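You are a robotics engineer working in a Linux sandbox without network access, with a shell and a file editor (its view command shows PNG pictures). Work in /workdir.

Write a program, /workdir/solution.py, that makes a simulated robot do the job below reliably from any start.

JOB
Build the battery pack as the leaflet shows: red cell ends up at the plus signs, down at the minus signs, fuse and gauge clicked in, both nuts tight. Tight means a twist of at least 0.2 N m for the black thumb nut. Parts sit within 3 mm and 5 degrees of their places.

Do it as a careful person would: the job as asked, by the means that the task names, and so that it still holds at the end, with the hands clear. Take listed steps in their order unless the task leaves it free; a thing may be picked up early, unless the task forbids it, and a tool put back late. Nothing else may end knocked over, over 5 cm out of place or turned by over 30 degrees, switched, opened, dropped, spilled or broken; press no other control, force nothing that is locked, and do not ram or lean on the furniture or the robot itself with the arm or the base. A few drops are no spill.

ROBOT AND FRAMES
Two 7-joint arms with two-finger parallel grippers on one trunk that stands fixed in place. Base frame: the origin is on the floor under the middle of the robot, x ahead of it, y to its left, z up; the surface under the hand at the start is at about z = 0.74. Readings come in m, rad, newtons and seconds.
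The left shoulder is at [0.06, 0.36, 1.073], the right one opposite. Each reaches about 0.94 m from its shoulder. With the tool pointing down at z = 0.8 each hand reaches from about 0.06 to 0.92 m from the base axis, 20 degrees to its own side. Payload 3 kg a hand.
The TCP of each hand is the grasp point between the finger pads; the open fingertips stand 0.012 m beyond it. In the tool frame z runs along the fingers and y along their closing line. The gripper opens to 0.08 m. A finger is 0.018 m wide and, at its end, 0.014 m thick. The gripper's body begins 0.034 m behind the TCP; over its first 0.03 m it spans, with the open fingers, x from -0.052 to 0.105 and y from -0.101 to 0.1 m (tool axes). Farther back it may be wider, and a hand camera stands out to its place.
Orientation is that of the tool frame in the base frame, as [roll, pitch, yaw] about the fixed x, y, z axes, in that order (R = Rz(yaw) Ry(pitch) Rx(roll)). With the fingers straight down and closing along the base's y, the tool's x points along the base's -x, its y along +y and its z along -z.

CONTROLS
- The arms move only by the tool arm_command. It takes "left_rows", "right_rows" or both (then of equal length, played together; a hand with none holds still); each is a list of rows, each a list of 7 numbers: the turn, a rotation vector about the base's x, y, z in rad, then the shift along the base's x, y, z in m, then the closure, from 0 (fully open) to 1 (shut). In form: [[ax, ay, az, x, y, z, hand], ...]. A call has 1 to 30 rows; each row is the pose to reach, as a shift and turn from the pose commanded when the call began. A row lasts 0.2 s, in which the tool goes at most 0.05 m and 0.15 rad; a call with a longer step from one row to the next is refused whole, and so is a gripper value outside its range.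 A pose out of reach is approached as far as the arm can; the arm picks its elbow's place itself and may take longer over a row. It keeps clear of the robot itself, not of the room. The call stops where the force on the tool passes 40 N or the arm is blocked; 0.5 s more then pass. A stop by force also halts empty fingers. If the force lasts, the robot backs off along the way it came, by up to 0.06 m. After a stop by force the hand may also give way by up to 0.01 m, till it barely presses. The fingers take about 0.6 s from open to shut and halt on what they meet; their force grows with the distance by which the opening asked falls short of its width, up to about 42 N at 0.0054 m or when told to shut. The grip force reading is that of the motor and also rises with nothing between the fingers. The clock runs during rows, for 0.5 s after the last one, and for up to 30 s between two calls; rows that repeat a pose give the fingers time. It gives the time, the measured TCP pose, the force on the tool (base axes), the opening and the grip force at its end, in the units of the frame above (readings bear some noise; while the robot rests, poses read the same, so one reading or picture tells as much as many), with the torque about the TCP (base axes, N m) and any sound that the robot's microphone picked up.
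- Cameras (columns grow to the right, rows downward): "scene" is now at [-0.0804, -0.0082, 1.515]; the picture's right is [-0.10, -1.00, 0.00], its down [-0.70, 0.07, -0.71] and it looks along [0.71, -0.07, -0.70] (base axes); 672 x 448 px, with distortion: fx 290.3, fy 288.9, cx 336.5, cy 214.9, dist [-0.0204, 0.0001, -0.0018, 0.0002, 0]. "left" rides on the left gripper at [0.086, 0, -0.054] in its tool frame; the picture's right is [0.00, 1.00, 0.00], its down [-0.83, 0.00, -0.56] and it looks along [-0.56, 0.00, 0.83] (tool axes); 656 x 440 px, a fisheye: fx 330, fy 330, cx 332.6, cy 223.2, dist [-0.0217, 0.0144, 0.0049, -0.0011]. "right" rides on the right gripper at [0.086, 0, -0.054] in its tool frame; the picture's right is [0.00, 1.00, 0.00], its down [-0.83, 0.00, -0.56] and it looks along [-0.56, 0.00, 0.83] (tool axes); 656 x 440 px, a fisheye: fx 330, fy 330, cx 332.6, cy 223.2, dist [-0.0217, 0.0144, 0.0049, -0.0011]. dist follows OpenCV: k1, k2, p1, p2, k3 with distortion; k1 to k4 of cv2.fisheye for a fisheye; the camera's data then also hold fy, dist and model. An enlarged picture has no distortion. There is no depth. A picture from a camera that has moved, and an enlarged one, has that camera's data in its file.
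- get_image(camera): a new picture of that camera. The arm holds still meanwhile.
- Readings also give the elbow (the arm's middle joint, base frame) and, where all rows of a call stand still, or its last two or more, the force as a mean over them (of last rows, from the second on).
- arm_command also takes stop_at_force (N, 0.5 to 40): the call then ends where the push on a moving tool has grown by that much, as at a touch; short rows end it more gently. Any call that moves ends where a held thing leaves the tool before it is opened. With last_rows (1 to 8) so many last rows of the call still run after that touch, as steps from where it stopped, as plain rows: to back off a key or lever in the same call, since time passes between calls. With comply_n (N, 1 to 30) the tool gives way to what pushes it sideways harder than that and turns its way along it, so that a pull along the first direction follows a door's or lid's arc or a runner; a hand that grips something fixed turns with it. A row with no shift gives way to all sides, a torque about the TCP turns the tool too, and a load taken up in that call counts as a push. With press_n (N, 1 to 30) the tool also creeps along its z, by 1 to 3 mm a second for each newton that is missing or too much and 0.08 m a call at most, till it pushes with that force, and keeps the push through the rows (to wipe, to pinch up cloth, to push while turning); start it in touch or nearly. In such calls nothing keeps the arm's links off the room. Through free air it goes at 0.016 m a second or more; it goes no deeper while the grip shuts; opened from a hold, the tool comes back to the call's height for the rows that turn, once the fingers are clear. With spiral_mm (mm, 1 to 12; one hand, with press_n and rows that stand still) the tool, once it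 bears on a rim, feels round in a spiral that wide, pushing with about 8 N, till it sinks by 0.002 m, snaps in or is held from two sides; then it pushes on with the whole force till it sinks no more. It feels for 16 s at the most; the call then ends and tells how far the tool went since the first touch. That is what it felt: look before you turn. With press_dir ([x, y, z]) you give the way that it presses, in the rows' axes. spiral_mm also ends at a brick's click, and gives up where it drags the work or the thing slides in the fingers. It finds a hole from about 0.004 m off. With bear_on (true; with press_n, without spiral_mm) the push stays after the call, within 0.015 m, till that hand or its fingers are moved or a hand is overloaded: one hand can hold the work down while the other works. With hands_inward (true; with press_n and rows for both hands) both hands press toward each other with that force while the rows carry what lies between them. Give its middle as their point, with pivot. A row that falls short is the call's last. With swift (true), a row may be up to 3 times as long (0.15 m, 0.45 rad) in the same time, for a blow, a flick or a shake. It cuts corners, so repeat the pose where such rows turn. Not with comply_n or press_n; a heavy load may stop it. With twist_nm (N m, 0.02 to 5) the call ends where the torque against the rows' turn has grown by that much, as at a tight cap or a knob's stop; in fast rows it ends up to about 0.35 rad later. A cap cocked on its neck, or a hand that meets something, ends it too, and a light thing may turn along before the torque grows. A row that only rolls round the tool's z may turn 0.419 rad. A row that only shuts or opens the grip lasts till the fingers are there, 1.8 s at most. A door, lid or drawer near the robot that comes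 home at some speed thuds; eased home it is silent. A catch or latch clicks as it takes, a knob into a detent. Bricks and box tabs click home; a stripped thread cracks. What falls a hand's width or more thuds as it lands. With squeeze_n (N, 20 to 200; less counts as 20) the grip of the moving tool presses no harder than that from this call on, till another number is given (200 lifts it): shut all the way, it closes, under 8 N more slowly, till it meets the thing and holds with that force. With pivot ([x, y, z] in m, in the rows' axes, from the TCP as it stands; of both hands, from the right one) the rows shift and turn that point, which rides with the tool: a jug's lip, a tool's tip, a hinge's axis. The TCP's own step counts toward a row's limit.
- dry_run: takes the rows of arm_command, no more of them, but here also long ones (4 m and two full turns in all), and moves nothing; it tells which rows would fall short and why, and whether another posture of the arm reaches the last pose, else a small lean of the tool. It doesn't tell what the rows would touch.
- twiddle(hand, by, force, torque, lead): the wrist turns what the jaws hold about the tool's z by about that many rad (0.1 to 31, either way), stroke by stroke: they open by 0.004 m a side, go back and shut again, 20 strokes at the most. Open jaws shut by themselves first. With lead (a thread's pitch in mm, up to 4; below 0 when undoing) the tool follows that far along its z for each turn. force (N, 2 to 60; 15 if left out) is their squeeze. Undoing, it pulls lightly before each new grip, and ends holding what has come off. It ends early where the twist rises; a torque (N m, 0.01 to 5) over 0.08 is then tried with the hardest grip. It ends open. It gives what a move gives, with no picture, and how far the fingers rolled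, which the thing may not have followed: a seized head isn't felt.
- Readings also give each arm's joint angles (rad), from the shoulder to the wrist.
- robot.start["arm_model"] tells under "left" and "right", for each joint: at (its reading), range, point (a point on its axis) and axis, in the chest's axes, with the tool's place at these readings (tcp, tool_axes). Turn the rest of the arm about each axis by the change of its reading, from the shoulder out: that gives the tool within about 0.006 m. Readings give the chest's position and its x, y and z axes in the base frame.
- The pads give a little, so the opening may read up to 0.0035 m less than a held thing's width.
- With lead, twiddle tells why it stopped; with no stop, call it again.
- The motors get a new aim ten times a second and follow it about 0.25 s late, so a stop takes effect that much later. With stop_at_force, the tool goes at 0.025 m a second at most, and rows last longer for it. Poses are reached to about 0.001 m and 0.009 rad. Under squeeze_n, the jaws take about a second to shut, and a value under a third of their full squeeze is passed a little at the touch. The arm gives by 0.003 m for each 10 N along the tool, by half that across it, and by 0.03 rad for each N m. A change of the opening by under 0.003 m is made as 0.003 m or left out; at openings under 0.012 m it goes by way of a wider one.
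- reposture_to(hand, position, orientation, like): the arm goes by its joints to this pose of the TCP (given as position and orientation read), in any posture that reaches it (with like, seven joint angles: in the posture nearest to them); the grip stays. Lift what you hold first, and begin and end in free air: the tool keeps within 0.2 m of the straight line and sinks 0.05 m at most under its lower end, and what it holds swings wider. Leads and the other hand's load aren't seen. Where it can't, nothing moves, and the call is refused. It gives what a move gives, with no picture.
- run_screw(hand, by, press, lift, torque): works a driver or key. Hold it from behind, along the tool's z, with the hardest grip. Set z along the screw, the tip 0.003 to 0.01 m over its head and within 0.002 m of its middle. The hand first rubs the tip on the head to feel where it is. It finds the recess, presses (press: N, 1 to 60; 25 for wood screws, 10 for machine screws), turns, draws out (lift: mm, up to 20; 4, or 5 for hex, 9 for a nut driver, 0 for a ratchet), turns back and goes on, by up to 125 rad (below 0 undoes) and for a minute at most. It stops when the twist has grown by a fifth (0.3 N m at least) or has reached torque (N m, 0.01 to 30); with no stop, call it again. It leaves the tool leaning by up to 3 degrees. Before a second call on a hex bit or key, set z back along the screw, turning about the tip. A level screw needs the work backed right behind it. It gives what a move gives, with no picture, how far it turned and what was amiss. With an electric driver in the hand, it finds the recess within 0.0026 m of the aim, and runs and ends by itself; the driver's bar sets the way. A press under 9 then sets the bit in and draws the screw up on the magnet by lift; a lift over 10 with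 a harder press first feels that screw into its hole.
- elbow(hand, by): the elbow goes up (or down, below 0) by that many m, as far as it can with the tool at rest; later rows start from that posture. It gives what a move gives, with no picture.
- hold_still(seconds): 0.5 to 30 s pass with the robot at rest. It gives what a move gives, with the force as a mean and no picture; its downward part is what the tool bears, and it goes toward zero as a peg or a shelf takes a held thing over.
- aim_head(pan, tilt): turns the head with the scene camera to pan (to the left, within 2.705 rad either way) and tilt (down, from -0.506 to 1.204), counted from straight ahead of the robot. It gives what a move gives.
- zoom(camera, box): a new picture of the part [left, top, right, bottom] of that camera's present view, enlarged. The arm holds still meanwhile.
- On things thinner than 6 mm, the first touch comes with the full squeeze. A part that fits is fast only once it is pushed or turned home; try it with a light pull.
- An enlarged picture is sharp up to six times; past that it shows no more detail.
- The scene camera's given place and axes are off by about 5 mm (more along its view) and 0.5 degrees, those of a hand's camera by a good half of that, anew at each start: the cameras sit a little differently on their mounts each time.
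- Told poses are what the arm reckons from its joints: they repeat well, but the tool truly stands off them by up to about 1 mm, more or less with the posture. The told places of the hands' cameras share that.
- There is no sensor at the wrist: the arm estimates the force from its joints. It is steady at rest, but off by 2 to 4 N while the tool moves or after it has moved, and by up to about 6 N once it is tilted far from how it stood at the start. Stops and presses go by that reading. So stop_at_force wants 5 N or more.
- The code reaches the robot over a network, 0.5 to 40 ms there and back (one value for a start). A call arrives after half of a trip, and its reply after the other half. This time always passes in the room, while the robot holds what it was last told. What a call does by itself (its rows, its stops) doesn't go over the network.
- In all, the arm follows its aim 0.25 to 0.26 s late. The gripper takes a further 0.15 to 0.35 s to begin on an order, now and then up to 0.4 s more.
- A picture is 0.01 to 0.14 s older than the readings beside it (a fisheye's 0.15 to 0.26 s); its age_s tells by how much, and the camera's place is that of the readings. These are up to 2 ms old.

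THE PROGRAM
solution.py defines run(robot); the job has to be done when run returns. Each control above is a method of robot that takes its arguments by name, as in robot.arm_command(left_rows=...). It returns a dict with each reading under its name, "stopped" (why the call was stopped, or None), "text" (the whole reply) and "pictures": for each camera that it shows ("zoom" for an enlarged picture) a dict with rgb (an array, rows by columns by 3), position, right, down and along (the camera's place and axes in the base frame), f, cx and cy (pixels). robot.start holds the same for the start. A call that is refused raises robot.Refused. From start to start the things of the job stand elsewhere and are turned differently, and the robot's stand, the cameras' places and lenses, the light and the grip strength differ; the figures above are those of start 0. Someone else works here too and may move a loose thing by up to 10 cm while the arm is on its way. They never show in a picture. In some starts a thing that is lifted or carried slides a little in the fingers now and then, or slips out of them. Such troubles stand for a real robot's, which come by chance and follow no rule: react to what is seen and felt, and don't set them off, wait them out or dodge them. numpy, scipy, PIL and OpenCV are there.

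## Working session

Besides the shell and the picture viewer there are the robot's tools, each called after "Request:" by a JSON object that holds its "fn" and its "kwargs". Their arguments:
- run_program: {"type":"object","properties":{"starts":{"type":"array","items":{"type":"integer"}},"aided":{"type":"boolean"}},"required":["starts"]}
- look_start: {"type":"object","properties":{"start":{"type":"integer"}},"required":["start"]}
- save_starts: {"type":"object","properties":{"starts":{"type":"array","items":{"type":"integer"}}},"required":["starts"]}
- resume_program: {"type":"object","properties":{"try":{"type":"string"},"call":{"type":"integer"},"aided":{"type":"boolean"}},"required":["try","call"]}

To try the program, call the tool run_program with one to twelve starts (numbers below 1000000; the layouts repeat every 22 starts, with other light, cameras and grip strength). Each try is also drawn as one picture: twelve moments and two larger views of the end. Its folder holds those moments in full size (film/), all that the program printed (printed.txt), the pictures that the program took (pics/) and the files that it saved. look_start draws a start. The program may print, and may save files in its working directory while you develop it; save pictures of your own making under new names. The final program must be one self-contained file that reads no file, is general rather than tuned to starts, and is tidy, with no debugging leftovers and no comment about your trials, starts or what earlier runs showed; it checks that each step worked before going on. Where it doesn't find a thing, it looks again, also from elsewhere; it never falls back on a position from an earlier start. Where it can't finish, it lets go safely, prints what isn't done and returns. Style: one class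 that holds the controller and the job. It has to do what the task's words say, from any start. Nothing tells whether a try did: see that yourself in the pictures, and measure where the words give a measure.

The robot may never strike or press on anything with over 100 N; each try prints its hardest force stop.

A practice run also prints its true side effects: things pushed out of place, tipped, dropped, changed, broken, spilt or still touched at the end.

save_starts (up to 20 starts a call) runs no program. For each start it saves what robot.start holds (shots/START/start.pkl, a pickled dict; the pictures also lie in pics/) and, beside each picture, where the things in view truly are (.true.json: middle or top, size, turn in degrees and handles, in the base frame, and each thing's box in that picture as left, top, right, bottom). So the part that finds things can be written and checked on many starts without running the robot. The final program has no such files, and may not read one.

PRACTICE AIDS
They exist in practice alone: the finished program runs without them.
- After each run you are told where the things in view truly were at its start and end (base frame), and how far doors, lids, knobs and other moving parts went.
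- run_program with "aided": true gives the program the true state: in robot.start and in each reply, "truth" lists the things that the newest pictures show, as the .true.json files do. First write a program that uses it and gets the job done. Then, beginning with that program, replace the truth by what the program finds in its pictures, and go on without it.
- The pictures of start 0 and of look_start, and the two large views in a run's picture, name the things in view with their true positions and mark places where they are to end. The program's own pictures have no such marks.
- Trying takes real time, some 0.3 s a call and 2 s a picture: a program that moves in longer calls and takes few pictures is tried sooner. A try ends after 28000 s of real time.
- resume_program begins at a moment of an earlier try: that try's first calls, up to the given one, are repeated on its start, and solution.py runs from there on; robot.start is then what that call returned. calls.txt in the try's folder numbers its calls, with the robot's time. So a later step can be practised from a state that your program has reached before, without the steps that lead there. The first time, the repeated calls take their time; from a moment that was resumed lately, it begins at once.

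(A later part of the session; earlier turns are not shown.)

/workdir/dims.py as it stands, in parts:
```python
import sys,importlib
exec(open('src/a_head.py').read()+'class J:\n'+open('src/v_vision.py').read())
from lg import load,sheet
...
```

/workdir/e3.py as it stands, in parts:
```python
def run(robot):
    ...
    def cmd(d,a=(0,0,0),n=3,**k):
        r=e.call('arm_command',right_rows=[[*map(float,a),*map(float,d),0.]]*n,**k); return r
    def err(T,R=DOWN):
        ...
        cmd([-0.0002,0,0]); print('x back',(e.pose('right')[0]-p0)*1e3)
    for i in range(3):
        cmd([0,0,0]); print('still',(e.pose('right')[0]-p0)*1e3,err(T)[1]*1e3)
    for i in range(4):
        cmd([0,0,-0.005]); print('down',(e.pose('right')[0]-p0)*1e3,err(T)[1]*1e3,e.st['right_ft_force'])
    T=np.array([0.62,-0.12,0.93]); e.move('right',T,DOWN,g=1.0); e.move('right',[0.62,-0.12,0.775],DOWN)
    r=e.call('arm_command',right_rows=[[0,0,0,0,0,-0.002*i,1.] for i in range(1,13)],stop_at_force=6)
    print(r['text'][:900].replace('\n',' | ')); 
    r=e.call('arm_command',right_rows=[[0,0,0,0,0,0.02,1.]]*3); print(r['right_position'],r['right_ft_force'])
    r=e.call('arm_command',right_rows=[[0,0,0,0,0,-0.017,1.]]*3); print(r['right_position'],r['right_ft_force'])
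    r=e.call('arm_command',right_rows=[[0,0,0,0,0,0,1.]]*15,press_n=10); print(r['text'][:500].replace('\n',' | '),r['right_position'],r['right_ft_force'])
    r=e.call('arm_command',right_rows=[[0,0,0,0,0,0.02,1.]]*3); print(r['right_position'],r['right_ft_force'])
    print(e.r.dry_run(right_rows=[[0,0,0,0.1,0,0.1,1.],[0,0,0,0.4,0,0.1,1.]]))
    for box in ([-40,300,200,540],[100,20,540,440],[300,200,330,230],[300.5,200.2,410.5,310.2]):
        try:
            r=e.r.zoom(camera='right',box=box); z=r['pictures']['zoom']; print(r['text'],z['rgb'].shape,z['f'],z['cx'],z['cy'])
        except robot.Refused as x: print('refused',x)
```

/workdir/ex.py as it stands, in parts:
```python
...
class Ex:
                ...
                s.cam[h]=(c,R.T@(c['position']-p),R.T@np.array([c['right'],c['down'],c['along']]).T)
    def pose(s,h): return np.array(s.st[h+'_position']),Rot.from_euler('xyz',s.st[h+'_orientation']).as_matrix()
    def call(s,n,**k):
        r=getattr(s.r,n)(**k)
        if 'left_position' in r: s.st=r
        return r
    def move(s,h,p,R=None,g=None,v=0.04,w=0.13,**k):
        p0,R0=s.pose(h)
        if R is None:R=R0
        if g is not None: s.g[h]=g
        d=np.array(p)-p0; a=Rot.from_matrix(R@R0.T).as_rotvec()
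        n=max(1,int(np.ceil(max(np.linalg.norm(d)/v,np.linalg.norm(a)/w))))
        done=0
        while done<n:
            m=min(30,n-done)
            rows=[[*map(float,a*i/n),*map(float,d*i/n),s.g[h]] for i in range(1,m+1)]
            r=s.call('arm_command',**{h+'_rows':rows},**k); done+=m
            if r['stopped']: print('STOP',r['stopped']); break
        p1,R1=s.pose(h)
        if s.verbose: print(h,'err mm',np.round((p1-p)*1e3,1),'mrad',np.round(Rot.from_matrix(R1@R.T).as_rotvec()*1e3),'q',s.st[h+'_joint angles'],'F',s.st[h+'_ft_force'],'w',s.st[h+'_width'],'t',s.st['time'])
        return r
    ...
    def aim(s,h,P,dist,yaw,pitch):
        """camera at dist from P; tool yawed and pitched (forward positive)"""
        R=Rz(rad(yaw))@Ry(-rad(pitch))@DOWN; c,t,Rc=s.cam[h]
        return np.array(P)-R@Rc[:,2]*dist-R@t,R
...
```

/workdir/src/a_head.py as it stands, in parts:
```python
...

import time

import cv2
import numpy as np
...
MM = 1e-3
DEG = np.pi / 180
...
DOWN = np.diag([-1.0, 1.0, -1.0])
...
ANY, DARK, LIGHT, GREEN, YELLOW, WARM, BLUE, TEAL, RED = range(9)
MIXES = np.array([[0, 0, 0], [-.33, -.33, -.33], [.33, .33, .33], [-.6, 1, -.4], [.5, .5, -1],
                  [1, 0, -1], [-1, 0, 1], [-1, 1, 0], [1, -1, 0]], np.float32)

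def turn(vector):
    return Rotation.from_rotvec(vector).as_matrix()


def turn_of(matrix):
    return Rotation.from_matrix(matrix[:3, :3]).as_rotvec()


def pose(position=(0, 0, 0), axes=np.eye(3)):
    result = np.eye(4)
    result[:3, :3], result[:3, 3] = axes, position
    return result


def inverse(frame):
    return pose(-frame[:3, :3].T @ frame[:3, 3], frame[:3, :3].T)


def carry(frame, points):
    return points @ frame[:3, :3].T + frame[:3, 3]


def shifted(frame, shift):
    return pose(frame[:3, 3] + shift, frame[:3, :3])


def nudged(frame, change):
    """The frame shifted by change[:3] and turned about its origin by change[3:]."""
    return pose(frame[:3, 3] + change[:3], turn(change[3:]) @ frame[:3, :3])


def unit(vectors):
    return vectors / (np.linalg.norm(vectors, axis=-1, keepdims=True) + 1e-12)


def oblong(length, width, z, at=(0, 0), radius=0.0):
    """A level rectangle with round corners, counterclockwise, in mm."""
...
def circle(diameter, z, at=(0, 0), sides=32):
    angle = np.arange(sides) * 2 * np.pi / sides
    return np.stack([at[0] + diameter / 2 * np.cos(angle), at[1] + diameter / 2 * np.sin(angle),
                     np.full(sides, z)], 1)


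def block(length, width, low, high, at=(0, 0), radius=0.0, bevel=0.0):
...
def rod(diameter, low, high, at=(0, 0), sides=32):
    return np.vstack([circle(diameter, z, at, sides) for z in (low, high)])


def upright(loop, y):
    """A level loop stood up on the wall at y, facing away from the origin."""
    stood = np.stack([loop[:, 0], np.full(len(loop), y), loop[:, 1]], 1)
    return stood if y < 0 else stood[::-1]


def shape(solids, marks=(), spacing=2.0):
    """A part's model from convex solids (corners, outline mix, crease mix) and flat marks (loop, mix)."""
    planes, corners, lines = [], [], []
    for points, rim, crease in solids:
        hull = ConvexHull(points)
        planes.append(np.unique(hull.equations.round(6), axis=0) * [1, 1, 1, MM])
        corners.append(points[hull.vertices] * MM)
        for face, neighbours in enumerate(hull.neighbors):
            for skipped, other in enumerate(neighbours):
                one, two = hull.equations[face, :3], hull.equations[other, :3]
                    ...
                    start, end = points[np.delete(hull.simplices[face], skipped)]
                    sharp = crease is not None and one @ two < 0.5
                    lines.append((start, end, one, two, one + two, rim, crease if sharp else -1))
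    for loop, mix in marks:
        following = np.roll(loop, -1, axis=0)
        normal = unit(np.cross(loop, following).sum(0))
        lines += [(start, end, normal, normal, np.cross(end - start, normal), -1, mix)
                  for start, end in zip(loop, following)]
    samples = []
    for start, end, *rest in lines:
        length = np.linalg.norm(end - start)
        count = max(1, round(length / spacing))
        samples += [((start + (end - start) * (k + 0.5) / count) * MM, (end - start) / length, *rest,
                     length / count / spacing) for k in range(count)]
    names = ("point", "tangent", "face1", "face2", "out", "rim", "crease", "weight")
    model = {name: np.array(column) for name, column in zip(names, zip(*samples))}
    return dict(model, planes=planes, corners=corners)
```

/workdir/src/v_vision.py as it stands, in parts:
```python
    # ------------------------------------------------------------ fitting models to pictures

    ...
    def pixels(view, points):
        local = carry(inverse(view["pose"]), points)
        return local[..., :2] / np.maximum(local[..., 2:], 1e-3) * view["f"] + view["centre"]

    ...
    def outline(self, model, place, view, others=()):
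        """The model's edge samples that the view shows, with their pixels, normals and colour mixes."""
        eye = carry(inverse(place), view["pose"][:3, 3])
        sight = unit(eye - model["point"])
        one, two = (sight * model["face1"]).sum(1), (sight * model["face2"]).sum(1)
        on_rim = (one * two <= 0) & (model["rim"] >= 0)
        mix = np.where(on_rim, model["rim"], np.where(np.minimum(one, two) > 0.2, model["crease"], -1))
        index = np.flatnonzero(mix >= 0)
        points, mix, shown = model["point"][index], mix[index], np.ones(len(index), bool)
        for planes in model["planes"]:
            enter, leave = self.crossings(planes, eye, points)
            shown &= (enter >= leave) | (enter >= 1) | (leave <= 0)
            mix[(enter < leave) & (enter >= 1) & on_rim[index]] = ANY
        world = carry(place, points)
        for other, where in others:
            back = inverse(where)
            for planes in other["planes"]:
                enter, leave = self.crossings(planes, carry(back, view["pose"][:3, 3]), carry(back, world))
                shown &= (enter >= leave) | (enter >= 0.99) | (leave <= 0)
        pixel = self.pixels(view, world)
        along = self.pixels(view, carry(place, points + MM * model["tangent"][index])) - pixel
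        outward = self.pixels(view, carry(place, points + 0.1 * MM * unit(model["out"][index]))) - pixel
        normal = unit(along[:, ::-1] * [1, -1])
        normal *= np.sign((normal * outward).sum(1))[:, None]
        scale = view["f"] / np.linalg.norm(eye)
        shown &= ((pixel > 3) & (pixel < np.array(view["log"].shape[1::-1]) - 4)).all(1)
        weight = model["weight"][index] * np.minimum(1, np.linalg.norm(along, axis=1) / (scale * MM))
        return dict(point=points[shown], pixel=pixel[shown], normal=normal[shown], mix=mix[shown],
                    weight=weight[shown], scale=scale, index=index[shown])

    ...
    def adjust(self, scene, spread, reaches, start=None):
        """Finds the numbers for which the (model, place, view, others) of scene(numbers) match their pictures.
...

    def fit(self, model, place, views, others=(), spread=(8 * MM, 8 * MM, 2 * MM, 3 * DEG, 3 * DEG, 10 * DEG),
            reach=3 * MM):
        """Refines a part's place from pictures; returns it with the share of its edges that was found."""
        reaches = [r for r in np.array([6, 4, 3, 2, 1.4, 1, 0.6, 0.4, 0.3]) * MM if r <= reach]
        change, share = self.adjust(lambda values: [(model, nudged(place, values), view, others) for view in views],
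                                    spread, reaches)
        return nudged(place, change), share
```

View /workdir/v/a.png

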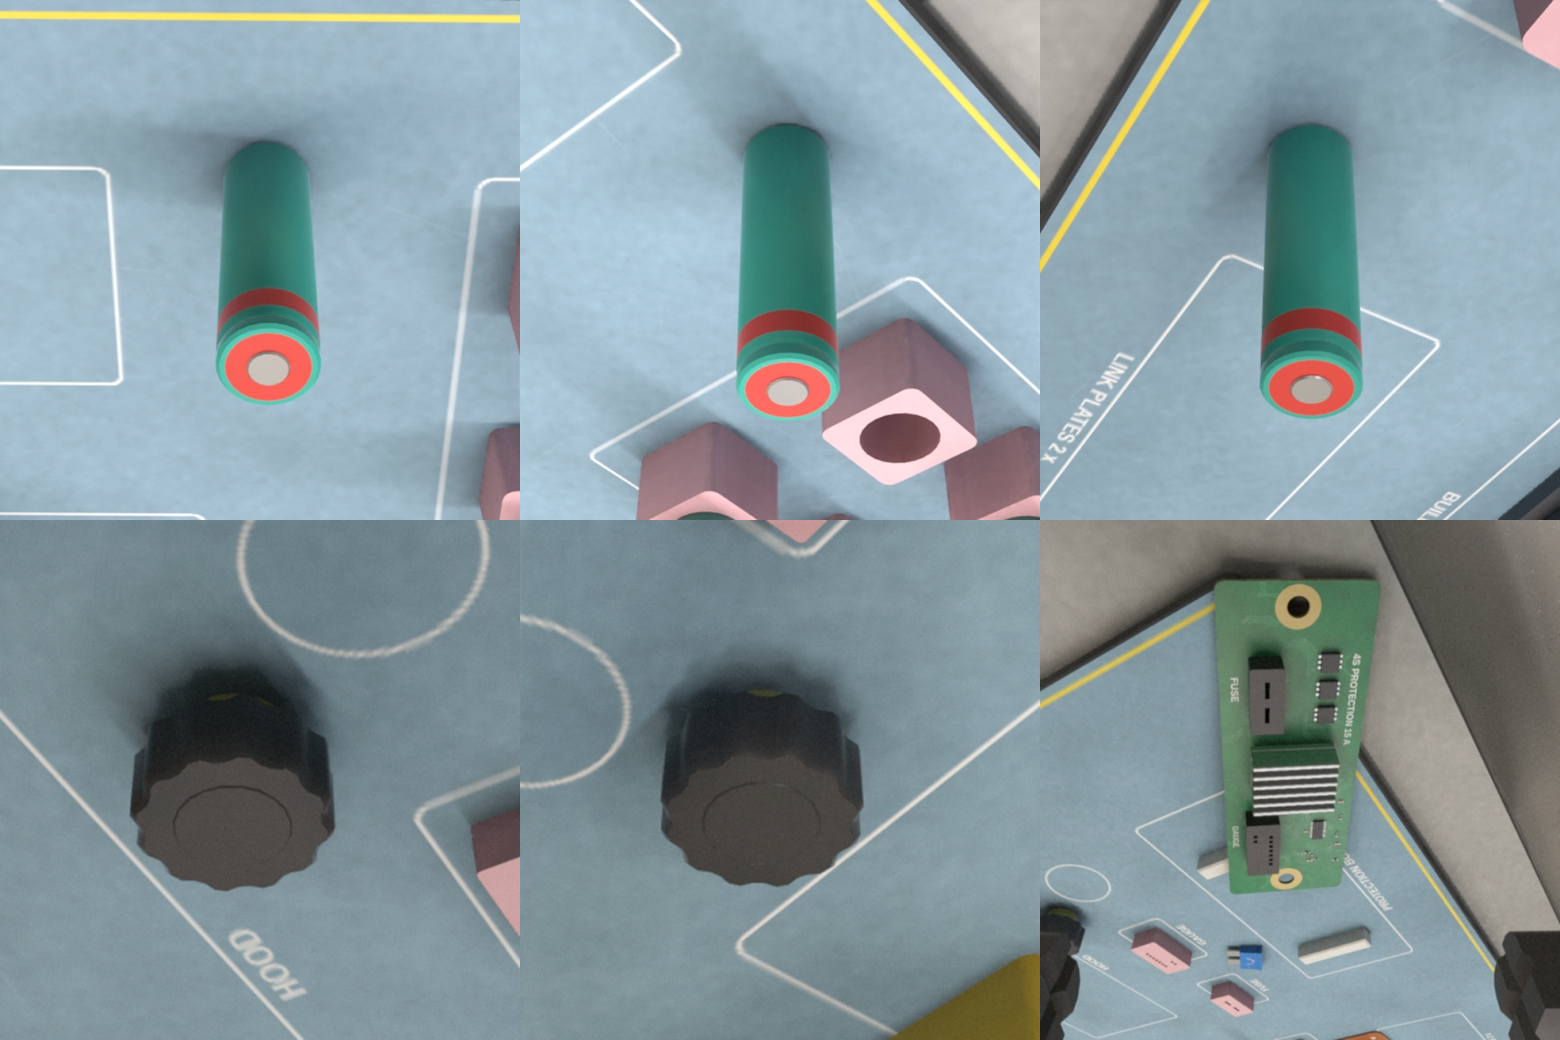

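```bash
cd /workdir; git init -q . 2>/dev/null; python3 - <<'EOF'
s=open('src/a_head.py').read()
s=s.replace('''import time

import cv2''','''import cv2''')
s=s.replace('''def shape(solids, marks=(), spacing=2.0):
    """A part's model from convex solids (corners, outline mix, crease mix) and flat marks (loop, mix)."""''','''def shape(solids, marks=(), bands=(), spacing=2.0):
    """A model from convex solids (corners, outline mix, crease mix), flat marks (loop, mix)
    and the edges of bands round its z axis (loop, the way out of the band, mix)."""''')
s=s.replace('''    samples = []
    for start, end, *rest in lines:''','''    for loop, out, mix in bands:
        for start, end in zip(loop, np.roll(loop, -1, axis=0)):
            normal = unit((start + end) * [1, 1, 0])
            lines.append((start, end, normal, normal, out, -1, mix))
    samples = []
    for start, end, *rest in lines:''')
s=s.replace('''    return dict(model, planes=planes, corners=corners)
''','''    return dict(model, planes=planes, corners=corners, extent=np.vstack(corners))


def skin(solids, spacing):
    """Points spread over the surfaces of convex solids (corners in m), their corners among them."""
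    points = [np.vstack(solids)]
    for corners in solids:
        for a, b, c in corners[ConvexHull(corners).simplices]:
            count = int(2 * max(np.linalg.norm(side) for side in (b - a, c - a, c - b)) / spacing) + 1
            one, two = (share.ravel() / count for share in np.indices((count + 1, count + 1)))
            points.append((a + one[:, None] * (b - a) + two[:, None] * (c - a))[one + two <= 1.001])
    points = np.vstack(points)
    first = np.unique(np.floor(points / spacing), axis=0, return_index=True)[1]
    return points[np.union1d(first, np.arange(sum(map(len, solids))))]
''')
s=s.replace('''def turn(vector):
    return Rotation.from_rotvec(vector).as_matrix()


def turn_of(matrix):
    return Rotation.from_matrix(matrix[:3, :3]).as_rotvec()


def pose(position=(0, 0, 0), axes=np.eye(3)):
    result = np.eye(4)
    result[:3, :3], result[:3, 3] = axes, position
    return result
''','''def turn(vector):
    return Rotation.from_rotvec(vector).as_matrix()


def turn_of(matrix):
    return Rotation.from_matrix(matrix[..., :3, :3]).as_rotvec()


def pose(position=(0, 0, 0), axes=np.eye(3)):
    """One frame, or many if several positions or axes are given."""
    result = np.zeros(np.broadcast_shapes(np.shape(position)[:-1], np.shape(axes)[:-2]) + (4, 4))
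    result[..., :3, :3], result[..., :3, 3], result[..., 3, 3] = axes, position, 1
    return result


def spun(degrees):
    """Frames turned about z."""
    return pose(axes=turn(np.multiply.outer(np.multiply(degrees, DEG), Z)))
''')
s=s.replace('''    return points @ frame[:3, :3].T + frame[:3, 3]
''','''    if frame.ndim == 2:
        return points @ frame[:3, :3].T + frame[:3, 3]
    return points @ frame[:, :3, :3].transpose(0, 2, 1) + frame[:, None, :3, 3]
''')
s=s.replace('''    return pose(frame[:3, 3] + shift, frame[:3, :3])
''','''    return pose(frame[..., :3, 3] + shift, frame[..., :3, :3])
''')
s=s.replace('''def nudged(frame, change):
    """The frame shifted by change[:3] and turned about its origin by change[3:]."""
    return pose(frame[:3, 3] + change[:3], turn(change[3:]) @ frame[:3, :3])
''','''def nudged(frame, change, about=None):
    """The frame shifted by change[:3] and turned by change[3:], at its own origin or in the frame about."""
    about = pose(frame[:3, 3]) if about is None else about
    return about @ pose(change[:3], turn(change[3:])) @ inverse(about) @ frame
''')
s+='''

def attitude(swing, yaw):
    """Tool axes: straight down with that yaw, then leant by the level rotation vector swing."""
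    return turn(swing) @ turn(np.multiply.outer(yaw, Z)) @ DOWN


def swing_and_yaw(tool):
    across = np.cross(-Z, tool[:3, 2])
    swing = unit(across) * np.arctan2(np.linalg.norm(across), -tool[2, 2])
    level = turn(-swing) @ tool[:3, :3] @ DOWN
    return swing, np.arctan2(level[1, 0], level[0, 0])


def wrapped(angle):
    return (angle + np.pi) % (2 * np.pi) - np.pi
'''
open('src/a_head.py','w').write(s)
EOF
cat > src/b_shapes.py <<'EOF'
# The kit, in mm. In each part's own frame x points right and y back as the leaflet shows it, z up.
POSTS = [(-62, 0), (62, 0)]
PEGS = [(-24, 0), (24, 0)]
PLUS_SLOTS = [(x, y) for x in (-36, 12) for y in (12, -12)]
MINUS_SLOTS = [(x, y) for x in (-12, 36) for y in (12, -12)]
FOAMS = [(x, y) for x in (-173, -227, -281, -335) for y in (-127, -65)]
FOAM_TOP = 23
FUSE_SOCKET, GAUGE_SOCKET, SOCKET_TOP = (-34, -10), (34, -11), 10.6
PINS = [(2.54 * k, 3) for k in range(-3, 4)] + [(-7.62, -3), (-5.08, -3)]
BLADES = [(-4.6, 0), (4.6, 0)]
MAT_TOP = 0.748
FLIPPED, ON_BACK, ON_FRONT = (pose(axes=turn(X * angle * DEG)) for angle in (180, -90, 90))

# The hand, in mm in the tool's frame; a finger as it stands when shut.
CAMERA_AXES = np.array([[0, 1, 0], [-0.83, 0, -0.56], [-0.56, 0, 0.83]])
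FINGER = [np.vstack([oblong(13, 14, 12, (0, 7)), block(18, 14, -6, 9.5, (0, 7))]),
          np.vstack([oblong(18, 6, -6, (0, 11)), block(21, 15.5, -37, -27, (0, 18.75))])]
PALM = [np.vstack([oblong(34, 180, -35), oblong(42, 204, -46), oblong(64, 204, -103)]),
        block(20, 30, -78, -44, (-42, 0)), block(24, 22, -21, 1) @ CAMERA_AXES + [86, 0, -54],
        np.vstack([oblong(9, 10, -61, (85, 0)), oblong(9, 10, -84, (28, 0))]),
        rod(100, -160, -103, sides=12), rod(150, -260, -170, sides=12)]


def make_models():
    holder = shape(
        [(block(150, 64, 0, 5, radius=4), None, None), (block(104, 56, 5, 37, radius=5), DARK, ANY),
         (block(16, 15.6, 5, 14.5, (66, -20), bevel=1), YELLOW, None)]
        + [(rod(10.9, 5, 58, at, 24), DARK, ANY) for at in POSTS]
        + [(np.vstack([rod(5.8, 58, 114, at, 24), circle(3, 116, at, 24)]), ANY, None) for at in POSTS],
        [(circle(19, 37, at), DARK) for at in PLUS_SLOTS + MINUS_SLOTS]
        + [(upright(oblong(17.2, 17.3, 0, (x, 22.8), 2), -28), mix)
           for slots, mix in ((PLUS_SLOTS, RED), (MINUS_SLOTS, LIGHT)) for x, _ in slots[::2]])
    mat = shape([(block(768, 329, -8, 0, (0, -26.3), 8), None, None)],
                [(oblong(762.7, 323.4, 0, (0, -26.3), 6), YELLOW), (oblong(757.8, 317.8, 0, (0, -26.3), 4), BLUE)],
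                spacing=10)
    stands = shape([(block(31, 13, 0, 10, (167, -39)), WARM, None), (block(35, 15, 0, 10, (234, -39)), WARM, None)]
                   + [(block(6.3, 40, 0, 8, (x, -122)), WARM, None) for x in (190.5, 281)])
    foam = shape([(block(27.8, 27.8, 0, FOAM_TOP, radius=3), WARM, LIGHT)], [(circle(19.5, FOAM_TOP), DARK)],
                 spacing=1.5)
    cell = shape([(np.vstack([rod(18.25, -31.8, 31.8), rod(17.1, -32.4, 32.4)]), TEAL, None)],
                 [(circle(15.2, 32.4), RED), (circle(7.6, 32.5, sides=16), BLUE), (circle(14, -32.4)[::-1], RED)],
                 [(circle(18.26, 25.4), Z, RED), (circle(18.26, 19.4), -Z, RED)])
    frame = shape(
        [(block(144, 54, 0, 10, radius=4.7), ANY, LIGHT)] + [(rod(14, 10, 21, at, 24), ANY, None) for at in POSTS]
        + [(np.vstack([block(7, 7, 10, 17.5, at), oblong(4, 4, 20.2, at)]), ANY, None) for at in PEGS],
        [(circle(19.6, 10, at), ANY) for at in PLUS_SLOTS + MINUS_SLOTS]
        + [(circle(7, 21, at, 16), DARK) for at in POSTS])
    link = shape([(block(43, 43, 0, 1.5, radius=6), WARM, None), (block(18, 18, 1.5, 9.5, radius=2), ANY, ANY)],
                 [(oblong(7.7, 7.7, 9.5), DARK)], spacing=1.5)
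    board = shape(
        [(block(140, 50, 0, 1.6, radius=3), GREEN, None), (block(22, 30, 1.6, 14.6), ANY, None),
         (block(24, 11.1, 1.6, SOCKET_TOP, FUSE_SOCKET, 1), DARK, ANY),
         (block(28, 13, 1.6, SOCKET_TOP, GAUGE_SOCKET, 1), DARK, ANY)],
        [(circle(14.1, 1.6, at), WARM) for at in POSTS] + [(circle(6.9, 1.6, at, 16), BLUE) for at in POSTS]
        + [(oblong(5.9, 1.4, SOCKET_TOP, np.add(FUSE_SOCKET, at)), DARK) for at in BLADES]
        + [(oblong(1.4, 1.4, SOCKET_TOP, np.add(GAUGE_SOCKET, at)), DARK) for at in PINS])
    fuse = shape([(block(18.2, 4.4, 0, 10.1, bevel=0.5), BLUE, None), (block(19, 5.2, 9.7, 12.4, bevel=0.5), BLUE, None)]
                 + [(block(5.2, 0.7, -6.9, 0, at), ANY, None) for at in BLADES], spacing=0.8)
    gauge = shape([(block(28, 13, 0, 12.9, bevel=1), DARK, None)]
                  + [(block(0.8, 0.8, -6.9, 0, at), WARM, None) for at in PINS],
                  [(oblong(3.9, 8, 13.1, (5 * k - 10, 0)), mix)
                   for k, mix in enumerate((RED, WARM, GREEN, GREEN, GREEN))], spacing=1.2)
    hood = shape([(block(148, 58, 0, 32, radius=4), YELLOW, ANY)],
                 [(circle(6.8, 32, at, 16), DARK) for at in POSTS]
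                 + [(oblong(55.8, 29.8, 32, (-16, 0)), DARK), (oblong(29.6, 13.7, 32, (34, -11), 1.5), DARK)])
    nut = shape([(rod(25.2, 5, 16.7), DARK, ANY), (rod(16, 0, 5), None, None)], spacing=1.5)
    return dict(holder=holder, mat=mat, stands=stands, foam=foam, cell=cell, frame=frame, link=link, board=board,
                fuse=fuse, gauge=gauge, hood=hood, nut=nut)


def pinches(point, closing, width, leans, cost=0.0, up=Z, lifts=(0,)):
    """Ways to hold a part, as (tool frame in the part's frame, width, cost).

    The pads close along closing, centred over point, their lowest corners level with it or lifts higher."""
    result = []
    for lift in lifts:
        for lean in np.multiply(leans, DEG):
            for across in (closing, -closing):
                along = turn(across * lean) @ -up
                sine, cosine = abs(np.sin(lean)), abs(np.cos(lean))
                depth = max(9 * cosine + 6.5 * sine, 6.5 * cosine + 9 * sine)
                centre = np.add(point, up * (depth + lift)) - 3 * along
                result.append((pose(centre * MM, np.stack([np.cross(across, along), across, along], 1)), width * MM,
                               cost + 0.3 * lift + 0.4 * (lean / (30 * DEG)) ** 2))
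    return result


def make_kinds():
    """For each kind of part: how many there are, its symmetry, the ways it rests, its colour and its grips."""
    leans = (0, 7, -7, 14, -14, 22, -22, 30, -30, 38, -38, 46, -46)
    steep = (0, 15, -15, 30, -30, 40, -40, 45, -45, 50, -50)
    level = [pose()]
    return dict(
        hood=dict(count=1, turns=1, rests=level, colour=(YELLOW, 1.3), grips=[
            grip for x in (0, 20, -20, 38, -38, 55, -55) for grip in pinches((x, 0, 18), Y, 58, leans, abs(x) / 50)]),
        board=dict(count=1, turns=1, rests=level, colour=(GREEN, 0.3), grips=(
            pinches((0, 0, 3.5), Y, 30, leans) + pinches((0, 6, 5), X, 22, leans, 2)
            + [grip for x in (30, -30, 50, -50) for grip in pinches((x, 0, -3), Y, 50, leans, 2 + abs(x) / 50)])),
        frame=dict(count=1, turns=2, rests=level, colour=(LIGHT, 0.15), grips=(
            [grip for x in (0, 20, 40, 58) for grip in pinches((x, 0, 2.5), Y, 54, leans, x / 50)]
            + [grip for closing in (X, Y) for grip in pinches((24, 0, 11), closing, 7, leans, 3)])),
        cell=dict(count=8, turns=24, rests=[pose(), FLIPPED], colour=(TEAL, 0.25), grips=[
            grip for up in (Z, -Z) for lean in leans
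            for grip in pinches(up * (21 - abs(lean) / 12), Y, 18.25, [lean], up=up)[:1]]),
        link=dict(count=2, turns=4, rests=level, colour=(WARM, 1.2),
                  grips=pinches((0, 0, 2.7), Y, 18, leans, lifts=(0, 2))[::2]),
        fuse=dict(count=1, turns=2, rests=[ON_FRONT, ON_BACK], colour=(BLUE, 0.5), grips=[
            grip for up in (Y, -Y) for grip in pinches(10 * Z - 1.7 * up, X, 18.6, steep, up=up)]),
        nut=dict(count=2, turns=24, rests=level, colour=(DARK, 0.45), grips=pinches((0, 0, 4), Y, 25.2, leans)[::2]),
        gauge=dict(count=1, turns=1, rests=[ON_FRONT], colour=(DARK, 0.45), grips=(
            [grip for up in (Y, -Y) for grip in pinches(13 * Z - 5 * up, X, 28, steep, up=up, lifts=(0, 2, 4))]
            + pinches((0, 0, 3), Y, 13, leans))))


EOF
cat > src/c_robot.py <<'EOF'
class PackBuilder:
    """Finds the kit with the hand cameras, plans grips round what stands in the way, and builds the pack."""

    SIDES = {"left": 1, "right": -1}
    CORNER, CELLS = np.array([0.2, -0.95]), (1050, 1700)    # the relief's corner, and its cells of 1 mm

    def __init__(self, robot):
        self.robot, self.now = robot, robot.start
        self.models, self.kinds = make_models(), make_kinds()
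        self.finger = shape([(solid, ANY, None) for solid in FINGER])
        self.palm = shape([(solid, ANY, None) for solid in PALM[:1]], spacing=50)
        self.finger_skin = skin([solid * MM for solid in FINGER], 4.5 * MM)
        self.palm_skin = np.vstack([skin([solid * MM for solid in PALM[:4]], 10 * MM),
                                    skin([solid * MM for solid in PALM[4:]], 25 * MM)])
        for kind, facts in self.kinds.items():
            self.prepare(kind, facts)
        self.aim = {hand: self.tool(hand) for hand in self.SIDES}
        self.closure = dict.fromkeys(self.SIDES, 0.0)
        self.lens = {hand: robot.start["pictures"][hand] for hand in self.SIDES}
        self.mount = {hand: inverse(self.tool(hand)) @ self.told_pose(self.lens[hand]) for hand in self.SIDES}
        self.skew = {hand: pose() for hand in self.SIDES}
        self.posture = {hand: robot.start[hand + "_joint angles"] for hand in self.SIDES}
        self.held = dict.fromkeys(self.SIDES)
        self.holder, self.scenery, self.parts = None, [], []

    def prepare(self, kind, facts):
        """Keeps the grips in which the hand clears the part itself."""
        model, kept = self.models[kind], []
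        for grip in facts.pop("grips"):
            points = carry(grip[0], self.palm_skin)
            if all(((points @ planes[:, :3].T + planes[:, 3]).max(1) > 3 * MM).all() for planes in model["planes"]):
                kept.append(grip)
        facts["grips"], facts["widths"], facts["costs"] = (np.array(column) for column in zip(*kept))
        facts["spins"] = spun(np.arange(facts["turns"]) * 360 / facts["turns"])
        facts["skin"] = skin([corners[::1 + len(corners) // 24] for corners in model["corners"]], 10 * MM)
        facts["middle"] = (model["extent"].min(0) + model["extent"].max(0)) / 2
        facts["radius"] = np.linalg.norm(model["extent"] - facts["middle"], axis=1).max()

    # ------------------------------------------------------------ the robot

    def call(self, control, **arguments):
        reply = getattr(self.robot, control)(**arguments)
        if "left_position" in reply:
            self.now = reply
        return reply

    def tool(self, hand):
        return pose(self.now[hand + "_position"], Rotation.from_euler("xyz", self.now[hand + "_orientation"]).as_matrix())

    def opening(self, hand):
        return self.now[hand + "_width"]

    def shoulder(self, hand):
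        return np.array([0.06, 0.36 * self.SIDES[hand], 1.073])

    def rows(self, hand, poses):
        start = self.aim[hand]
        return [[*map(float, turn_of(goal[:3, :3] @ start[:3, :3].T)), *map(float, goal[:3, 3] - start[:3, 3]),
                 self.closure[hand]] for goal in poses]

    def play(self, hand, poses, **options):
        """Takes the tool through these poses, one a row; returns why it was stopped, or None."""
        poses = list(poses)
        while poses:
            turned = np.linalg.norm(turn_of(np.array(poses[:30])[:, :3, :3] @ self.aim[hand][:3, :3].T), axis=1)
            count = max(1, np.argmax(np.append(turned > 2.8, True)))
            reply = self.call("arm_command", **{hand + "_rows": self.rows(hand, poses[:count])}, **options)
            self.aim[hand], poses = poses[count - 1], poses[count:]
            miss = inverse(self.aim[hand]) @ self.tool(hand)
            if reply["stopped"] or np.linalg.norm(miss[:3, 3]) > 4 * MM or np.linalg.norm(turn_of(miss)) > 0.04:
                self.aim[hand] = self.tool(hand)
            if reply["stopped"]:
                return reply["stopped"]
        return None

    def straight(self, start, goal, step=0.04):
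        """The poses of a straight move."""
        shift, angle = goal[:3, 3] - start[:3, 3], turn_of(goal[:3, :3] @ start[:3, :3].T)
        count = int(max(np.linalg.norm(shift) / step, np.linalg.norm(angle) / 0.13)) + 1
        shares = np.arange(1, count + 1)[:, None] / count
        return list(pose(start[:3, 3] + shares * shift, turn(shares * angle) @ start[:3, :3]))

    def glide(self, hand, goal, step=0.04, rest=0, **options):
        return self.play(hand, self.straight(self.aim[hand], goal, step) + [goal] * rest, **options)

    def set_jaws(self, hand, opening):
        self.closure[hand] = float(np.clip(1 - opening / 0.08, 0, 1))
        self.play(hand, [self.aim[hand]])

    @staticmethod
    def told_pose(picture):
        left, _, right = np.linalg.svd(np.array([picture["right"], picture["down"], picture["along"]]).T)
        return pose(picture["position"], left @ right)

    def eye(self, hand, tools):
        return tools @ self.mount[hand] @ self.skew[hand]

    def snap(self, hand, point, radius):
        """An undistorted picture of what lies within radius of point."""
        lens, local = self.lens[hand], carry(inverse(self.eye(hand, self.tool(hand))), point)
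        size = np.array(lens["rgb"].shape[1::-1], float)
        centre = [lens["cx"], lens["cy"]] + lens["f"] * unit(local[:2]) * np.arccos(unit(local)[2])
        half = np.clip(lens["f"] * np.arctan(radius / np.linalg.norm(local)), 45, size[1] / 2 - 1)
        centre = np.clip(centre, half, size - half)
        picture = self.call("zoom", camera=hand, box=[*map(float, centre - half), *map(float, centre + half)])
        return self.view_of(hand, picture["pictures"]["zoom"])

    def view_of(self, hand, picture):
        told, tool = self.told_pose(picture), self.tool(hand)
        fingers = [(self.finger, tool @ side @ pose(Y * self.opening(hand) / 2)) for side in spun([0, 180])]
        return dict(hand=hand, told=told, pose=told @ self.skew[hand], tool=tool, f=picture["f"],
                    centre=np.array([picture["cx"], picture["cy"]]), screens=fingers + [(self.palm, tool)],
                    log=np.log(picture["rgb"].astype(np.float32) + 12))

    # ------------------------------------------------------------ reach and clearance

    def strain(self, hand, tools, margin=6 * MM):
        """How ill the arm takes each of these tool poses with its elbow up; infinite if it can't."""
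        along = tools[:, :3, 2]
        flange = tools[:, :3, 3] - 0.207 * along - self.shoulder(hand)
        offset = 0 * along
        for _ in range(4):
            wrist = flange - 0.088 * offset
            span, outward = np.linalg.norm(wrist, axis=1), unit(wrist * [1, 1, 0])
            pitch = (np.arccos(np.clip((span ** 2 + 0.0476) / (0.7856 * span), -1, 1))
                     - np.arcsin(wrist[:, 2] / span) + 0.2116)
            forearm = outward * np.cos(pitch)[:, None] - np.outer(np.sin(pitch), Z)
            hinge = unit(np.cross(forearm, along) + 0.15 * np.cross(Z, outward))
            offset = unit(np.cross(along, hinge))
        spare = 0.7194 - np.linalg.norm(flange - 0.088 * offset, axis=1)
        roll = np.arccos(np.clip((hinge * np.cross(Z, outward)).sum(1), -1, 1))
        twist = np.arctan2(-(offset * tools[:, :3, 1]).sum(1), -(offset * tools[:, :3, 0]).sum(1))
        twist = wrapped(twist + self.SIDES[hand] * 45 * DEG)
        cost = (np.maximum(0, (22 * MM - spare) / (16 * MM)) ** 2 + 0.5 * (roll / (60 * DEG)) ** 2
                + 0.3 * (twist / (150 * DEG)) ** 4)
        return np.where((spare > margin) & (roll < 85 * DEG) & (abs(twist) < 152 * DEG), cost, np.inf)

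    def raise_relief(self, heights, model, place):
        """Raises the heights to the top of a model."""
        for corners in model["corners"]:
            corners = carry(place, corners)
            planes = np.unique(ConvexHull(corners).equations.round(5), axis=0)
            planes[:, 3] -= 0.5 * MM * np.linalg.norm(planes[:, :2], axis=1)
            low = np.clip((corners[:, :2].min(0) - self.CORNER) / MM - 1, 0, self.CELLS).astype(int)
            high = np.clip((corners[:, :2].max(0) - self.CORNER) / MM + 3, 0, self.CELLS).astype(int)
            x, y = (self.CORNER[k] + MM * np.arange(low[k], high[k]) for k in (0, 1))
            top, bottom = np.full((len(x), len(y)), np.inf), np.full((len(x), len(y)), -np.inf)
            for a, b, c, d in planes:
                level = -(a * x[:, None] + b * y + d) / (c if abs(c) > 1e-6 else 1e-6)
                top, bottom = (top, np.maximum(bottom, level)) if c < -1e-6 else (np.minimum(top, level), bottom)
            patch = heights[low[0]:high[0], low[1]:high[1]]
            patch[:] = np.maximum(patch, np.where(top >= bottom, np.minimum(top, corners[:, 2].max()), 0))

    def relief(self, without=(), extra=()):
        """Maps of the height of all that stands on the table, widened by nothing, 1, 5 and 14 mm."""
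        heights = self.ground.copy()
        for model, place in [(self.models[part["kind"]], part["place"]) for part in self.parts
                             if not any(part is other for other in without)] + list(extra):
            self.raise_relief(heights, model, place)
        return {reach: cv2.dilate(heights, cv2.getStructuringElement(cv2.MORPH_ELLIPSE, (2 * reach + 1,) * 2))
                for reach in (0, 1, 5, 14)}

    def height(self, heights, points):
        index = np.clip((points[..., :2] - self.CORNER) / MM + 0.5, 0, np.subtract(self.CELLS, 1)).astype(int)
        return heights[index[..., 0], index[..., 1]]

    def gap(self, heights, frames, points):
        """For each frame, the least height of these points in it over a map."""
        world = carry(frames, points)
        return (world[..., 2] - self.height(heights, world)).min(-1)

    def finger_points(self, openings):
        one = self.finger_skin + np.multiply.outer(openings, Y / 2)[..., None, :]
        return np.concatenate([one, one * [1, -1, 1]], -2)

    def crowding(self, relief, tools, openings):
        """How near the hand comes to things at each of these poses; infinite if it touches them."""
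        fingers = self.finger_points(np.broadcast_to(openings, len(tools)))
        free = (self.gap(relief[1], tools, fingers) > 0.2 * MM) & (self.gap(relief[5], tools, self.palm_skin) > 2 * MM)
        cost = np.full(len(tools), np.inf)
        if free.any():
            cost[free] = (0.7 * (self.gap(relief[5], tools[free], fingers[free]) < 0)
                          + 0.5 * (self.gap(relief[14], tools[free], self.palm_skin) < 6 * MM))
        return cost

    # ------------------------------------------------------------ moving through the room

    def route(self, hand, goal, relief, opening, start=None):
        """Poses that lead up from the start, over all that is in the way and down to the goal; None if none do."""
        start = self.aim[hand] if start is None else start
        points = np.vstack([self.finger_points(opening), self.palm_skin])
        if self.held[hand]:
            part, grip = self.held[hand]
            points = np.vstack([points, carry(inverse(grip), self.kinds[part["kind"]]["skin"])])
        swings, yaws = zip(*map(swing_and_yaw, (start, goal)))
        middles = [np.arctan2(*(end[:3, 3] - self.shoulder(hand))[1::-1]) - self.SIDES[hand] * 45 * DEG
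                   for end in (start, goal)]
        yaws = [middle + wrapped(yaw - middle) for yaw, middle in zip(yaws, middles)]
        share = np.linspace(0, 1, 61)
        bump = np.minimum(1, 4 * np.minimum(share, 1 - share))
        near = np.linalg.norm(goal[:2, 3] - start[:2, 3]) < 0.05 and abs(yaws[1] - yaws[0]) < 0.5
        for pull, righting in ((0, 0), (0.04, 0), (0.09, 0), (0.09, 0.7), (0.16, 0), (0.16, 0.7), (0.25, 0.7)):
            places = start[:3, 3] + np.outer(share, goal[:3, 3] - start[:3, 3])
            places += (pull * bump)[:, None] * unit((self.shoulder(hand) - places) * [1, 0.5, 0])
            swing = (swings[0] + np.outer(share, swings[1] - swings[0])) * (1 - righting * bump)[:, None]
            path = pose(places, attitude(swing, yaws[0] + share * (yaws[1] - yaws[0])))
            lift = 10 * MM - self.gap(relief[14], path, points)
            if not near:
                lift = np.maximum(lift, MAT_TOP + 0.075 - carry(path, points)[..., 2].min(1))
            path[:, 2, 3] = self.envelope(share, places[:, 2] + np.maximum(lift, 0))
            if path[:, 2, 3].max() < max(start[2, 3], goal[2, 3], 0.97) + 0.03 \
                    and np.isfinite(self.strain(hand, path[2:-2], 2 * MM)).all():
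                steps = np.maximum(np.linalg.norm(np.diff(path[:, :3, 3], axis=0), axis=1) / 0.042, np.linalg.norm(
                    turn_of(path[1:, :3, :3] @ path[:-1, :3, :3].transpose(0, 2, 1)), axis=1) / 0.13)
                length = np.append(0, np.cumsum(steps + 1e-6))
                marks = np.interp(np.linspace(0, length[-1], int(length[-1]) + 2)[1:], length, np.arange(61))
                index = np.minimum(marks.astype(int), 59)
                over = [nudged(path[k], (mark - k) * np.append(path[k + 1, :3, 3] - path[k, :3, 3], turn_of(
                    path[k + 1, :3, :3] @ path[k, :3, :3].T))) for k, mark in zip(index, marks)]
                up = self.straight(start, path[0]) + [path[0]] if path[0, 2, 3] > start[2, 3] + MM else []
                down = [path[-1]] + self.straight(path[-1], goal) if path[-1, 2, 3] > goal[2, 3] + MM else []
                return up + over + down
        return None

    @staticmethod
    def envelope(share, heights):
        """The lowest arch that lies over all the heights."""
        hull = ConvexHull(np.stack([np.append(share, [0, 1]), np.append(heights, [0, 0])], 1))
        index = np.sort(hull.vertices[hull.vertices < len(share)])
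        return np.interp(share, share[index], heights[index])

    def home(self, hand):
        return pose((0.42, 0.42 * self.SIDES[hand], 1.03), DOWN)

    def travel(self, hand, goal, opening=None):
        """Moves a hand, and what it holds, to a pose in free air; the other hand gets out of the way first."""
        other = "left" if hand == "right" else "right"
        if np.linalg.norm(goal - self.home(hand)) > 1e-6 and np.linalg.norm(self.aim[other] - self.home(other)) > 0.02:
            self.travel(other, self.home(other))
        relief = self.relief([self.held[hand][0]] if self.held[hand] else [])
        widest = max(self.opening(hand), opening or 0)
        poses = self.route(hand, goal, relief, widest)
        if poses is None:
            legs = [self.route(hand, self.home(hand), relief, widest),
                    self.route(hand, goal, relief, widest, self.home(hand))]
            if None in legs:
                raise RuntimeError(f"no way for the {hand} hand")
            poses = legs[0] + legs[1]
        if opening is not None:
            self.closure[hand] = float(np.clip(1 - opening / 0.08, 0, 1))
        stop = self.play(hand, poses + [goal] * 2)
        if stop:
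            raise RuntimeError(f"the {hand} hand was stopped on its way: {stop}")
        if np.linalg.norm(self.aim[hand] - goal) > 1e-6:
            raise RuntimeError(f"the {hand} hand fell short")

    def viewpoints(self, hand, point, distance, relief):
        """Tool poses from which the hand's camera looks at a point, with their costs."""
        yaw, pitch = (grid.ravel() for grid in np.meshgrid(np.arange(-180, 180, 15) * DEG,
                                                           np.arange(-24, 33, 8) * DEG))
        tools = pose(axes=turn(np.outer(yaw, Z)) @ turn(np.outer(-pitch, Y)) @ DOWN)
        eyes = self.eye(hand, tools)
        tools = shifted(tools, point - distance * unit(eyes[:, :3, 2] - 0.12 * eyes[:, :3, 1]) - eyes[:, :3, 3])
        cost = self.strain(hand, tools, 10 * MM)
        points = np.vstack([self.finger_points(0.08), self.palm_skin])
        cost[self.gap(relief[14], tools, points) < 15 * MM] = np.inf
        turned = np.linalg.norm(turn_of(tools[:, :3, :3] @ self.aim[hand][:3, :3].T), axis=1)
        return tools, cost + 0.15 * turned

    def look_from(self, hand, point, radius, distance, sight):
        """A picture of a point, seen as nearly along sight as the arm allows; None if it can't be seen."""
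        tools, cost = self.viewpoints(hand, point, distance, self.relief())
        cost += 6 * np.linalg.norm(unit(point - self.eye(hand, tools)[:, :3, 3]) - unit(np.array(sight)), axis=1)
        if not np.isfinite(cost.min()):
            return None
        self.travel(hand, tools[cost.argmin()], 0.08)
        return self.snap(hand, point, radius)

EOF
python3 - <<'EOF'
s=open('/workdir/src/v_vision.py').read()
s=s.replace("for other, where in others:","for other, where in [*others, *view[\"screens\"]]:")
i=s.index("    def fit(self")
s=s[:i]+'''    def fit(self, model, place, views, others=(), spread=(8, 8, 2, 3, 3, 10), reach=3, about=None):
        """Refines a model's place from pictures; spread is in mm and degrees, reach in mm.

        Returns the place with the share of the model's edges that was found."""
        reaches = [r * MM for r in (6, 4, 3, 2, 1.4, 1, 0.6, 0.4, 0.3) if r <= reach]
        change, share = self.adjust(
            lambda values: [(model, nudged(place, values, about), view, others) for view in views],
            np.multiply(spread, np.repeat([MM, DEG], 3)), reaches)
        return nudged(place, change, about), share

    def search(self, model, rest, view, spots, yaws, blur, others=()):
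        """Scores a model at each spot by the picture's edges; returns the scores and the best place at each."""
        scale = view["f"] / np.linalg.norm(spots.mean(0) - view["pose"][:3, 3])
        sigma = max(0.8, blur * scale)
        smooth = cv2.GaussianBlur(view["log"], (0, 0), sigma)
        slopes = np.stack([cv2.Sobel(smooth, cv2.CV_32F, *axis) for axis in ((1, 0), (0, 1))], 2) * sigma / 8
        size = np.array(smooth.shape[1::-1])
        scores, places = np.zeros(len(spots)), pose(spots)
        tiles = np.unique((spots[:, :2] - spots[:, :2].min(0)) // 0.05, axis=0, return_inverse=True)[1].ravel()
        for tile in range(tiles.max() + 1):
            index = np.flatnonzero(tiles == tile)
            middle = spots[index].mean(0)
            for turned in spun(yaws) @ rest:
                line = self.outline(model, shifted(turned, middle), view, others)
                if line["weight"].sum() < 6:
                    continue
                total = np.cumsum(line["weight"])
                some = np.searchsorted(total, np.linspace(0, total[-1], 91)[:-1] + 1e-6)
                pixel = self.pixels(view, spots[index, None] + carry(turned, line["point"][some]))
                column, row = np.clip(pixel + 0.5, 0, size - 1).astype(int).transpose(2, 0, 1)
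                fall = -np.einsum("snkc,nk->snc", slopes[row, column], line["normal"][some])
                strength = np.where(line["mix"][some] == ANY, 0.4 * np.linalg.norm(fall, axis=2),
                                    np.einsum("snc,nc->sn", fall, MIXES[line["mix"][some]]))
                score = np.tanh(strength / 0.12).mean(1)
                better = score > scores[index]
                scores[index[better]] = score[better]
                places[index[better], :3, :3] = turned[:3, :3]
        return scores, places

'''
open('/workdir/src/v_vision.py','w').write(s)
EOF
git mv -k src/v_vision.py src/d_vision.py 2>/dev/null; mv src/v_vision.py src/d_vision.py 2>/dev/null; ls src
```

```text
a_head.py
b_shapes.py
c_robot.py
d_vision.py
```

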